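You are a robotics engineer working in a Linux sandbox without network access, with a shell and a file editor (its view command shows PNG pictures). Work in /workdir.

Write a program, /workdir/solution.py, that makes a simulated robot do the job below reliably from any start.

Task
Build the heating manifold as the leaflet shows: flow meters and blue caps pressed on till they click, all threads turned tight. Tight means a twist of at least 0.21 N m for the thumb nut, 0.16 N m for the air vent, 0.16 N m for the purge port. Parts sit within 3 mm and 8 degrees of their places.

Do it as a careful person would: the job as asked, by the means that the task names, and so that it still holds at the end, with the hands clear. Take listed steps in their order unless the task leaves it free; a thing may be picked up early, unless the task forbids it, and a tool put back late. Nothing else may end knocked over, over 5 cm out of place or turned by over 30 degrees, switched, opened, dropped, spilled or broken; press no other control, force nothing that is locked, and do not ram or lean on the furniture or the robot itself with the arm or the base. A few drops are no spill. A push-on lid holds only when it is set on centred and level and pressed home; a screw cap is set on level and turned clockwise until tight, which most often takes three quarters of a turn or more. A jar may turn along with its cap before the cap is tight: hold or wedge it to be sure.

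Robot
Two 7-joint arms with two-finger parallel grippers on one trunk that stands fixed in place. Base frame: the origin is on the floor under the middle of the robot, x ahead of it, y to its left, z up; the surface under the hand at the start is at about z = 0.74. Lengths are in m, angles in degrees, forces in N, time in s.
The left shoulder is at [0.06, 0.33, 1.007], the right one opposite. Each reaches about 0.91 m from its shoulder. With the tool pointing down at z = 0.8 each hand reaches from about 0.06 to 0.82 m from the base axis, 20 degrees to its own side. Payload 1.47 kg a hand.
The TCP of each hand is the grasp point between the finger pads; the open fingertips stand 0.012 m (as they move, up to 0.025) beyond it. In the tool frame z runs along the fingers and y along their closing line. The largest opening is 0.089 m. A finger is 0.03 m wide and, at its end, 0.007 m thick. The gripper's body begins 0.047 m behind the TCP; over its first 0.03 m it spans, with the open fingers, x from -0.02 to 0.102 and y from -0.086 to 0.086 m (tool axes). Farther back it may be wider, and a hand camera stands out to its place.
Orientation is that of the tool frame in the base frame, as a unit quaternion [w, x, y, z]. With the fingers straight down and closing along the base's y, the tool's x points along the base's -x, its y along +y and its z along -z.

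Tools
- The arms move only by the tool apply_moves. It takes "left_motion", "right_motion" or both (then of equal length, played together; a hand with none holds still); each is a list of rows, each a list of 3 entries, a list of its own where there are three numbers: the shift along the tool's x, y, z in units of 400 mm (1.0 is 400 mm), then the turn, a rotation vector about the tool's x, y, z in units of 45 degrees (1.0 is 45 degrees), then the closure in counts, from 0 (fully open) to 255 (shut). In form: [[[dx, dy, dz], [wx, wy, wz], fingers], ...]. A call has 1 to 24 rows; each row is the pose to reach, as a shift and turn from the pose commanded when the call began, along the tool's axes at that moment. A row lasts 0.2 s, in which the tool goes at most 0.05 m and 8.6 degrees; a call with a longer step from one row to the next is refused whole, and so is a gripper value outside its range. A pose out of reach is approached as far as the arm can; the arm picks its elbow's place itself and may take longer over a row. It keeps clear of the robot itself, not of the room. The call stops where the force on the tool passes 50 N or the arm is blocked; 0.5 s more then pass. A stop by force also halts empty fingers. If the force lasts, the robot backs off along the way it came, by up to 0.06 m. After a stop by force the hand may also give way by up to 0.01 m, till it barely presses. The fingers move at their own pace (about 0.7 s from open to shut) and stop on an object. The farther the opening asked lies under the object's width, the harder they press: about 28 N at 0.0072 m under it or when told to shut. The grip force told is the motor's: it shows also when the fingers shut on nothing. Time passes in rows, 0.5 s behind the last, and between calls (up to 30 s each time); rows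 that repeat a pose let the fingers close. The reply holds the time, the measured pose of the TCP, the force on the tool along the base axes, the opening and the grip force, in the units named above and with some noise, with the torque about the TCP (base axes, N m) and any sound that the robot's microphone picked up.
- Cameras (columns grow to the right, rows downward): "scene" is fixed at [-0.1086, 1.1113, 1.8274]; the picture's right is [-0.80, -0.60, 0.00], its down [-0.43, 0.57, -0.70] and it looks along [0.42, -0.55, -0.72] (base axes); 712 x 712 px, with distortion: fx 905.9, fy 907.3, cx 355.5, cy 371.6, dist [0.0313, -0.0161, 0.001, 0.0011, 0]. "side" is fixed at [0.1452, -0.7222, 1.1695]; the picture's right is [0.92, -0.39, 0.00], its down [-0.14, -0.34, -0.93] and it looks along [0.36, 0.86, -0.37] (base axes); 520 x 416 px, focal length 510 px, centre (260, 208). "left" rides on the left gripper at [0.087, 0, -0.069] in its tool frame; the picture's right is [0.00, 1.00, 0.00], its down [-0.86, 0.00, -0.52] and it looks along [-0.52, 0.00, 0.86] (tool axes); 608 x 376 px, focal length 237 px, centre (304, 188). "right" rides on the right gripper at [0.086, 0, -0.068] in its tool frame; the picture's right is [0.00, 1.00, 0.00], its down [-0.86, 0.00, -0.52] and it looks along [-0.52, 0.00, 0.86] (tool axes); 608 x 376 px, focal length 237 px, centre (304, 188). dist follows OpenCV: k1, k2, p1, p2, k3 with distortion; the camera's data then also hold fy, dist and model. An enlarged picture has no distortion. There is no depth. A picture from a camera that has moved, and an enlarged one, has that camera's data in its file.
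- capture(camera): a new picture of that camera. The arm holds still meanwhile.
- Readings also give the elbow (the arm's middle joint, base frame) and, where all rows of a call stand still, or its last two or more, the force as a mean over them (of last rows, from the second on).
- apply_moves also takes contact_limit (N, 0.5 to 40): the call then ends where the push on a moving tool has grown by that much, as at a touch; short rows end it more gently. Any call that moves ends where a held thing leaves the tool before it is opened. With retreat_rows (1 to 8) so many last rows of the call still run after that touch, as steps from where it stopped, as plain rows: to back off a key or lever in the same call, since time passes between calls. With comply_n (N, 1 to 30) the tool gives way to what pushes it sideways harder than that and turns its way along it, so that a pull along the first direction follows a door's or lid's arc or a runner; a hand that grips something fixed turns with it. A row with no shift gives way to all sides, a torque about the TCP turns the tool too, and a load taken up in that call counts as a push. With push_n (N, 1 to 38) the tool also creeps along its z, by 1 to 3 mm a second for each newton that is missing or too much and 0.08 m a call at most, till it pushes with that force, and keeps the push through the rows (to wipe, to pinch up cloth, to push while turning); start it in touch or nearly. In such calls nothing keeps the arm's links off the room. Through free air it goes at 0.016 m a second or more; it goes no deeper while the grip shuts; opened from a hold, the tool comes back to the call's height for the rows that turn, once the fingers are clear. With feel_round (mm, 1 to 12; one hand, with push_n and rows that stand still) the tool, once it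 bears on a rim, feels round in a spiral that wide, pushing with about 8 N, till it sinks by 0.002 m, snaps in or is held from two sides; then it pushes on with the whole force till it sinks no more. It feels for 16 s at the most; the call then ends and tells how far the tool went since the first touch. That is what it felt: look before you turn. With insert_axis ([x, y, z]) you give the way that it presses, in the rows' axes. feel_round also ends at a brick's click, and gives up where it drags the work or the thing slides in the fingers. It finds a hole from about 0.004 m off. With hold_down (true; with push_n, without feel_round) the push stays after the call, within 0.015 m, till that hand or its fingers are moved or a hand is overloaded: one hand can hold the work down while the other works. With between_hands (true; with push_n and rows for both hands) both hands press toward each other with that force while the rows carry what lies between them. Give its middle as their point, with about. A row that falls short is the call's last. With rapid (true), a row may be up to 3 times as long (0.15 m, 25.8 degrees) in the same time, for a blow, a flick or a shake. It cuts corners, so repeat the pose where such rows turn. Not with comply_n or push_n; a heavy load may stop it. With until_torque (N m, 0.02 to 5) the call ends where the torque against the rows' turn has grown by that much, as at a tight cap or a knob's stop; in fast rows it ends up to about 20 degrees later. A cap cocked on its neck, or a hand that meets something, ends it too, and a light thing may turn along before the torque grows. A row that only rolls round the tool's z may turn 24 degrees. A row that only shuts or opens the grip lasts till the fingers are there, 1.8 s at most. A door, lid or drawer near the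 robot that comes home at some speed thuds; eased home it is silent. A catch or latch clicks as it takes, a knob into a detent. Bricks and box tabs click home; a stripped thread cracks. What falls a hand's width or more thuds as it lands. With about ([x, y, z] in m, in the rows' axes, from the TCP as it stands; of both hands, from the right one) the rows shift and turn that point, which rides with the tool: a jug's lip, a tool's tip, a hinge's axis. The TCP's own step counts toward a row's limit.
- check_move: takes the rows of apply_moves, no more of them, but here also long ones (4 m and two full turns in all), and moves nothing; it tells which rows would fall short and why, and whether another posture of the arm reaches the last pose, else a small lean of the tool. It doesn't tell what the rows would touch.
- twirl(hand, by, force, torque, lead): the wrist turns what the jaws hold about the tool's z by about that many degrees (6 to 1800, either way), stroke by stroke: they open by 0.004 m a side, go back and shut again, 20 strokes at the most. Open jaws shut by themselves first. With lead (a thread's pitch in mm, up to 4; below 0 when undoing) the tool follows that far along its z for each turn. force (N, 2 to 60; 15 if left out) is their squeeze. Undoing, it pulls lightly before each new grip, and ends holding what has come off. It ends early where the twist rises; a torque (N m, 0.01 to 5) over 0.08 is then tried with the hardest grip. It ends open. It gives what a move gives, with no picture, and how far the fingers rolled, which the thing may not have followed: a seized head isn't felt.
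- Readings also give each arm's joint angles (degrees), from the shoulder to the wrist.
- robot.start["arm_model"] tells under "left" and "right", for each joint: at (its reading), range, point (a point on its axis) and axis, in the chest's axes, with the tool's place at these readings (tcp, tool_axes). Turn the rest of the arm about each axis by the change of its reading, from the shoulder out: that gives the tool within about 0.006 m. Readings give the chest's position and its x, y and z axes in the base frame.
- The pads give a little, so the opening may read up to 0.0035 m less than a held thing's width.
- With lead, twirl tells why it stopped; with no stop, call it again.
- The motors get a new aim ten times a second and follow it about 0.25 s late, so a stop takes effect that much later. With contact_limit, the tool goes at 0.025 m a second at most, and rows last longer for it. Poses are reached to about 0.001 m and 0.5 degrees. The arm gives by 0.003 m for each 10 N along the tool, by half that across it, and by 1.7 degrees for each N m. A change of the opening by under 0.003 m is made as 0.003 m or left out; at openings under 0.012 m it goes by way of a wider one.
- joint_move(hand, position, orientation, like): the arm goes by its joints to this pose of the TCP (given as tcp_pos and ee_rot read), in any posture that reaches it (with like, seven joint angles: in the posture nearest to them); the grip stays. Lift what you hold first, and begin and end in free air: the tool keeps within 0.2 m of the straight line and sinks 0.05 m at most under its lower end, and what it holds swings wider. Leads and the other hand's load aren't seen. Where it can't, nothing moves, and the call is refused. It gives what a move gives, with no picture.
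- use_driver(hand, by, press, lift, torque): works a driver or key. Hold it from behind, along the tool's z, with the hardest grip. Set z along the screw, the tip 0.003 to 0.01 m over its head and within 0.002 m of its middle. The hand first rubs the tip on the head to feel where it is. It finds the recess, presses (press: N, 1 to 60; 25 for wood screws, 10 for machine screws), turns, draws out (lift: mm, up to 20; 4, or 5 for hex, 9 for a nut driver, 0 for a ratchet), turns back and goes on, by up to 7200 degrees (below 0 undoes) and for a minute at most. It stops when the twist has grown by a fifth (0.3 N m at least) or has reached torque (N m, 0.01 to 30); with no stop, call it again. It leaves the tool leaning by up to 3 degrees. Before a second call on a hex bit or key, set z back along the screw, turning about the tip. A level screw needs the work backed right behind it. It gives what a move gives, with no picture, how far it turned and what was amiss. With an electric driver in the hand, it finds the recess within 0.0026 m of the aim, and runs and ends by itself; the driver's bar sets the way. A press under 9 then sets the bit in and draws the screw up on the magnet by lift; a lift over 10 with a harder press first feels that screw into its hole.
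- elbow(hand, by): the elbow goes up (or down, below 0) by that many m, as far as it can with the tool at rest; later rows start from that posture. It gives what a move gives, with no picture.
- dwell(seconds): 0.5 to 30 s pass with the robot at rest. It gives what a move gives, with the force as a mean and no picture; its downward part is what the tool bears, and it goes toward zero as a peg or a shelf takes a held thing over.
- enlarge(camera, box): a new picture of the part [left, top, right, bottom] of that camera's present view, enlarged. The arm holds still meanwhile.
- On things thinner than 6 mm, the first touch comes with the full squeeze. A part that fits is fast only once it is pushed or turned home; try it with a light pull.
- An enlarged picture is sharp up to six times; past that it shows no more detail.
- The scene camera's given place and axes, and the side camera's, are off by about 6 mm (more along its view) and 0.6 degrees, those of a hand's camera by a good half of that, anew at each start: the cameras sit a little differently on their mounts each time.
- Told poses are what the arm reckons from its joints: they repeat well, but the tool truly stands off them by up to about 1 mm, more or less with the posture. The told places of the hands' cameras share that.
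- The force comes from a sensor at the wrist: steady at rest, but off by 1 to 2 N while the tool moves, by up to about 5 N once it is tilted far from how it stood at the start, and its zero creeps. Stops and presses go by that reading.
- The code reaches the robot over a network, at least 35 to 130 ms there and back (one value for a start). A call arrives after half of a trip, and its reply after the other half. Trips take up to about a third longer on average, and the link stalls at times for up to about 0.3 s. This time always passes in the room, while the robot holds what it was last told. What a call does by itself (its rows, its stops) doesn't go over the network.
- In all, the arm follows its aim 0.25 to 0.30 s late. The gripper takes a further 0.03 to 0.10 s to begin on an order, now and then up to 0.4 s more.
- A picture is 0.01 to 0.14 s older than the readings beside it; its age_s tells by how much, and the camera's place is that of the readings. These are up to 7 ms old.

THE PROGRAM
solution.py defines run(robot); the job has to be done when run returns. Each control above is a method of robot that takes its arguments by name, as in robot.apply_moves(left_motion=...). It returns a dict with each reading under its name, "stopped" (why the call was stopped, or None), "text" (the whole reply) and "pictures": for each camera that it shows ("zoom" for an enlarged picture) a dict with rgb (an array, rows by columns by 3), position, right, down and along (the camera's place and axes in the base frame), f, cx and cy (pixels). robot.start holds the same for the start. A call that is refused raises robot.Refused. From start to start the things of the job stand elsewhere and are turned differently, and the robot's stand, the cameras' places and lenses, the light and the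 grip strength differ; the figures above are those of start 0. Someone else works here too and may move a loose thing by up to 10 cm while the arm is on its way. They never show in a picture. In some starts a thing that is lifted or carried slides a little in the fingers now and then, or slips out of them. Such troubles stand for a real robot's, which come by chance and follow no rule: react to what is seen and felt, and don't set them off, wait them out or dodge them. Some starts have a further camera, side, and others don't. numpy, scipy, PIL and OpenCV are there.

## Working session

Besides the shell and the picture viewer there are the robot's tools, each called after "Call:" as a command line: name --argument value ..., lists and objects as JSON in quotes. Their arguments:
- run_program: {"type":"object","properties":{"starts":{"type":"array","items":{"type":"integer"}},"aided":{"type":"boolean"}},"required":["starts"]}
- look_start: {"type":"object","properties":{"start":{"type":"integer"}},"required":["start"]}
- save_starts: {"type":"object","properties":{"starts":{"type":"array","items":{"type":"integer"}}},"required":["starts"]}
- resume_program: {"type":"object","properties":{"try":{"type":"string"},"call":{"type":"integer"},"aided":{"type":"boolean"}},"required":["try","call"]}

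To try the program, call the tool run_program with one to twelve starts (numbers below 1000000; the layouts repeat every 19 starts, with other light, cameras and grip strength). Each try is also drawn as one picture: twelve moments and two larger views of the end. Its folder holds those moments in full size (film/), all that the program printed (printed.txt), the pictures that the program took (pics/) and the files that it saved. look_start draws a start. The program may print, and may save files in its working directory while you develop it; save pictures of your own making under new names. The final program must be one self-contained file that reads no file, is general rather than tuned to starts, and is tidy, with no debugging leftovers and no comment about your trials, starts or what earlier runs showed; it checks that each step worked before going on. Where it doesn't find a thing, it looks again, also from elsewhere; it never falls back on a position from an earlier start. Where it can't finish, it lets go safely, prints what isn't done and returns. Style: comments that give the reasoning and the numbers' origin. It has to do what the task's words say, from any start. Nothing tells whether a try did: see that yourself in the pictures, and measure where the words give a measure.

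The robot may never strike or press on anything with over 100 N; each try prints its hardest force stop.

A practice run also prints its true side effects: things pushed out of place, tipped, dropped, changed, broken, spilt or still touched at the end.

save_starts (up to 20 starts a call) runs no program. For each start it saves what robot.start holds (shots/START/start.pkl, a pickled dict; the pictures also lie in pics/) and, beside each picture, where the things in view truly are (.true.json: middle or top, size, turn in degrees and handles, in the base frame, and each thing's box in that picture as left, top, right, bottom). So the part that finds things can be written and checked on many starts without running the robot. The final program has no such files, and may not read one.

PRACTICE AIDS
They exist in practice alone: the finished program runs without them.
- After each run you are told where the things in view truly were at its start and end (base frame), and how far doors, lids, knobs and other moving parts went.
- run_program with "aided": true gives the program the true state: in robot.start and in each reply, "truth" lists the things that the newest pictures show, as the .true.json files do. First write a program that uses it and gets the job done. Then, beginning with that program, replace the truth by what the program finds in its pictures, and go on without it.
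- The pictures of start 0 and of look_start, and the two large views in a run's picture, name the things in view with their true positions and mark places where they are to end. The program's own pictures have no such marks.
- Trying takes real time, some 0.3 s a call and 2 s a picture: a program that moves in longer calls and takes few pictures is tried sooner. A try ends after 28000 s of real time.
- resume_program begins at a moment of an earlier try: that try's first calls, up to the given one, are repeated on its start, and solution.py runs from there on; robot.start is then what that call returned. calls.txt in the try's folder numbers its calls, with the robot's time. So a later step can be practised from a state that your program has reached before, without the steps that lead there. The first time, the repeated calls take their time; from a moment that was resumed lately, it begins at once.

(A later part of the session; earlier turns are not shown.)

View /workdir/v/end3.png

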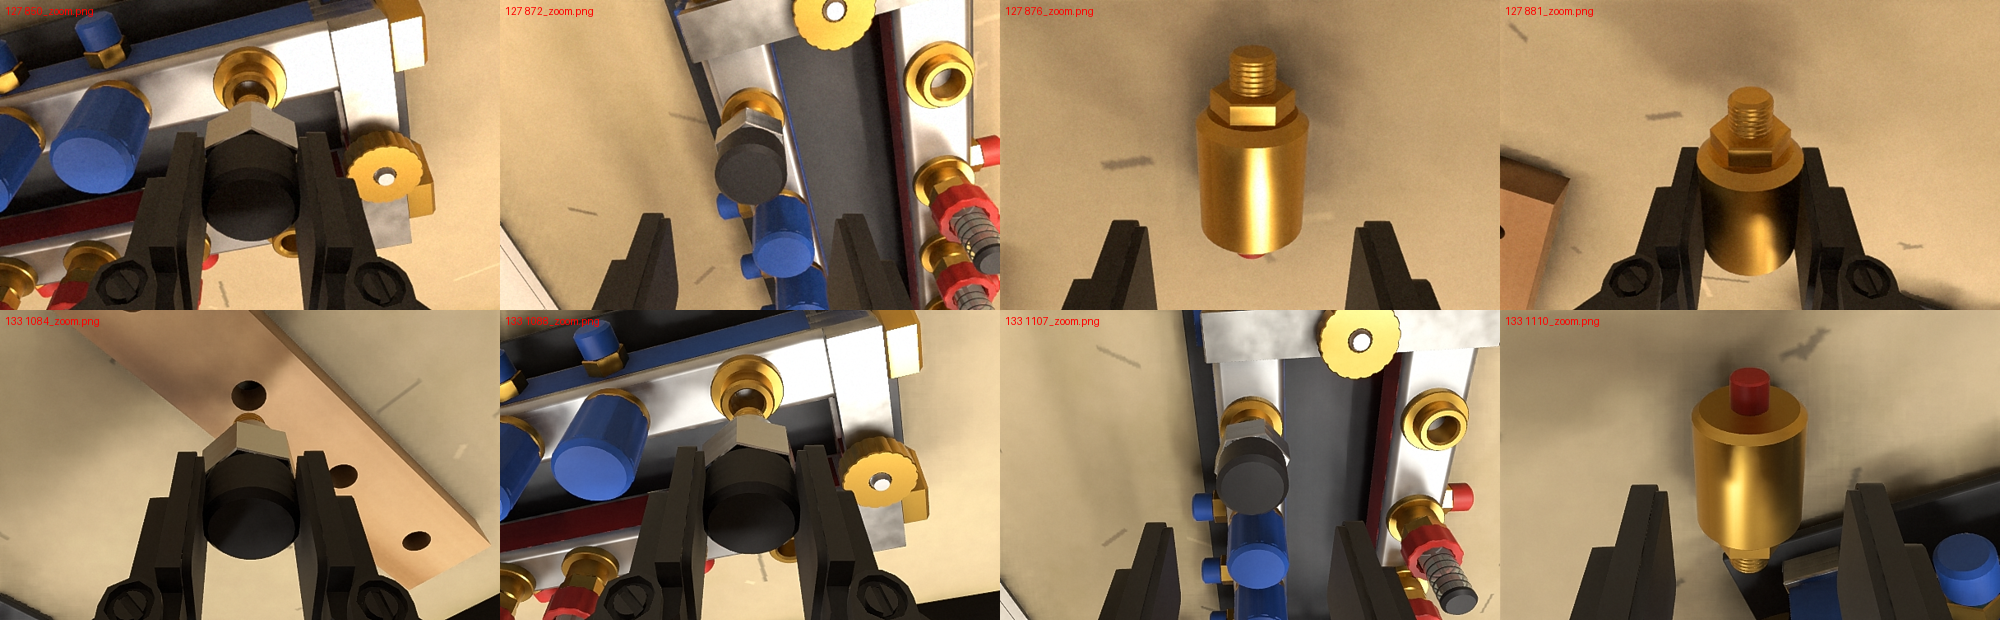

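```bash
cd /workdir && md5sum solution.py runs/057_start124/solution.py runs/057_start135/solution.py; grep -n -i -E "truth|open\(|pickle|DEV|DBG|traceback|trial|earlier run|time\.sleep|\bstart [0-9]" solution.py; grep -n "print(" solution.py; sed -n 1,32p solution.py; cat runs/057_*/printed.txt | sed -E 's/Looking again: the (clamp strap|thumb nut|flow meter|purge port|lock ring|air vent|return bar|valve insert) //; s/(left|right) hand/hand/' | sort | uniq -c; grep -l slipped runs/057_*/printed.txt | wc -l
```

```text
d89faaed8ec2c7be1c13fc5c27217af9  solution.py
d89faaed8ec2c7be1c13fc5c27217af9  runs/057_start124/solution.py
d89faaed8ec2c7be1c13fc5c27217af9  runs/057_start135/solution.py
2134:                print(f'Looking again: {trouble}.')
2146:        print(f'Stopped: {trouble}.')
2151:    print('Not fitted: ' + ', '.join(step.kind.name for step in left) if left else 'The manifold is built.')
"""Builds the heating manifold that the leaflet shows.

The leaflet's order is: both bars into the plate's clips, the straps over the studs, the thumb nuts,
the flow meters and their lock rings, the valve inserts and their caps, the purge port and the air vent.

Every thing has a model of a few solids.  The hands' cameras find the things by laying these models
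on their pictures, first by colour and then by edges.  For each step a planner seeks the fewest
moves that bring a part upright to its seat.  Each move is checked by sight, force and sound; after
any trouble the hand is freed, the table is looked over again and the step is planned anew.

Lengths are in mm, angles in degrees and forces in N.  The world frame is the
base frame with z counted from the table top.  A pose is a 4 x 4 matrix.
"""
from collections import Counter
from contextlib import suppress
from copy import copy
from functools import cache, cached_property
from itertools import cycle, product
from typing import NamedTuple

import cv2
import numpy as np
from numpy.linalg import inv, norm
from scipy import ndimage
from scipy.spatial import ConvexHull
from scipy.spatial.transform import Rotation

TABLE = np.array([0.0, 0.0, 740.0])     # the world's origin in the base frame (task text)
UP = np.array([0.0, 0.0, 1.0])


class Trouble(Exception):
     12 The manifold is built.
      4 could not be reached.
      1 has slid too far in the fingers.
      5 is not where it was.
     15 slipped out of the hand.
7
```

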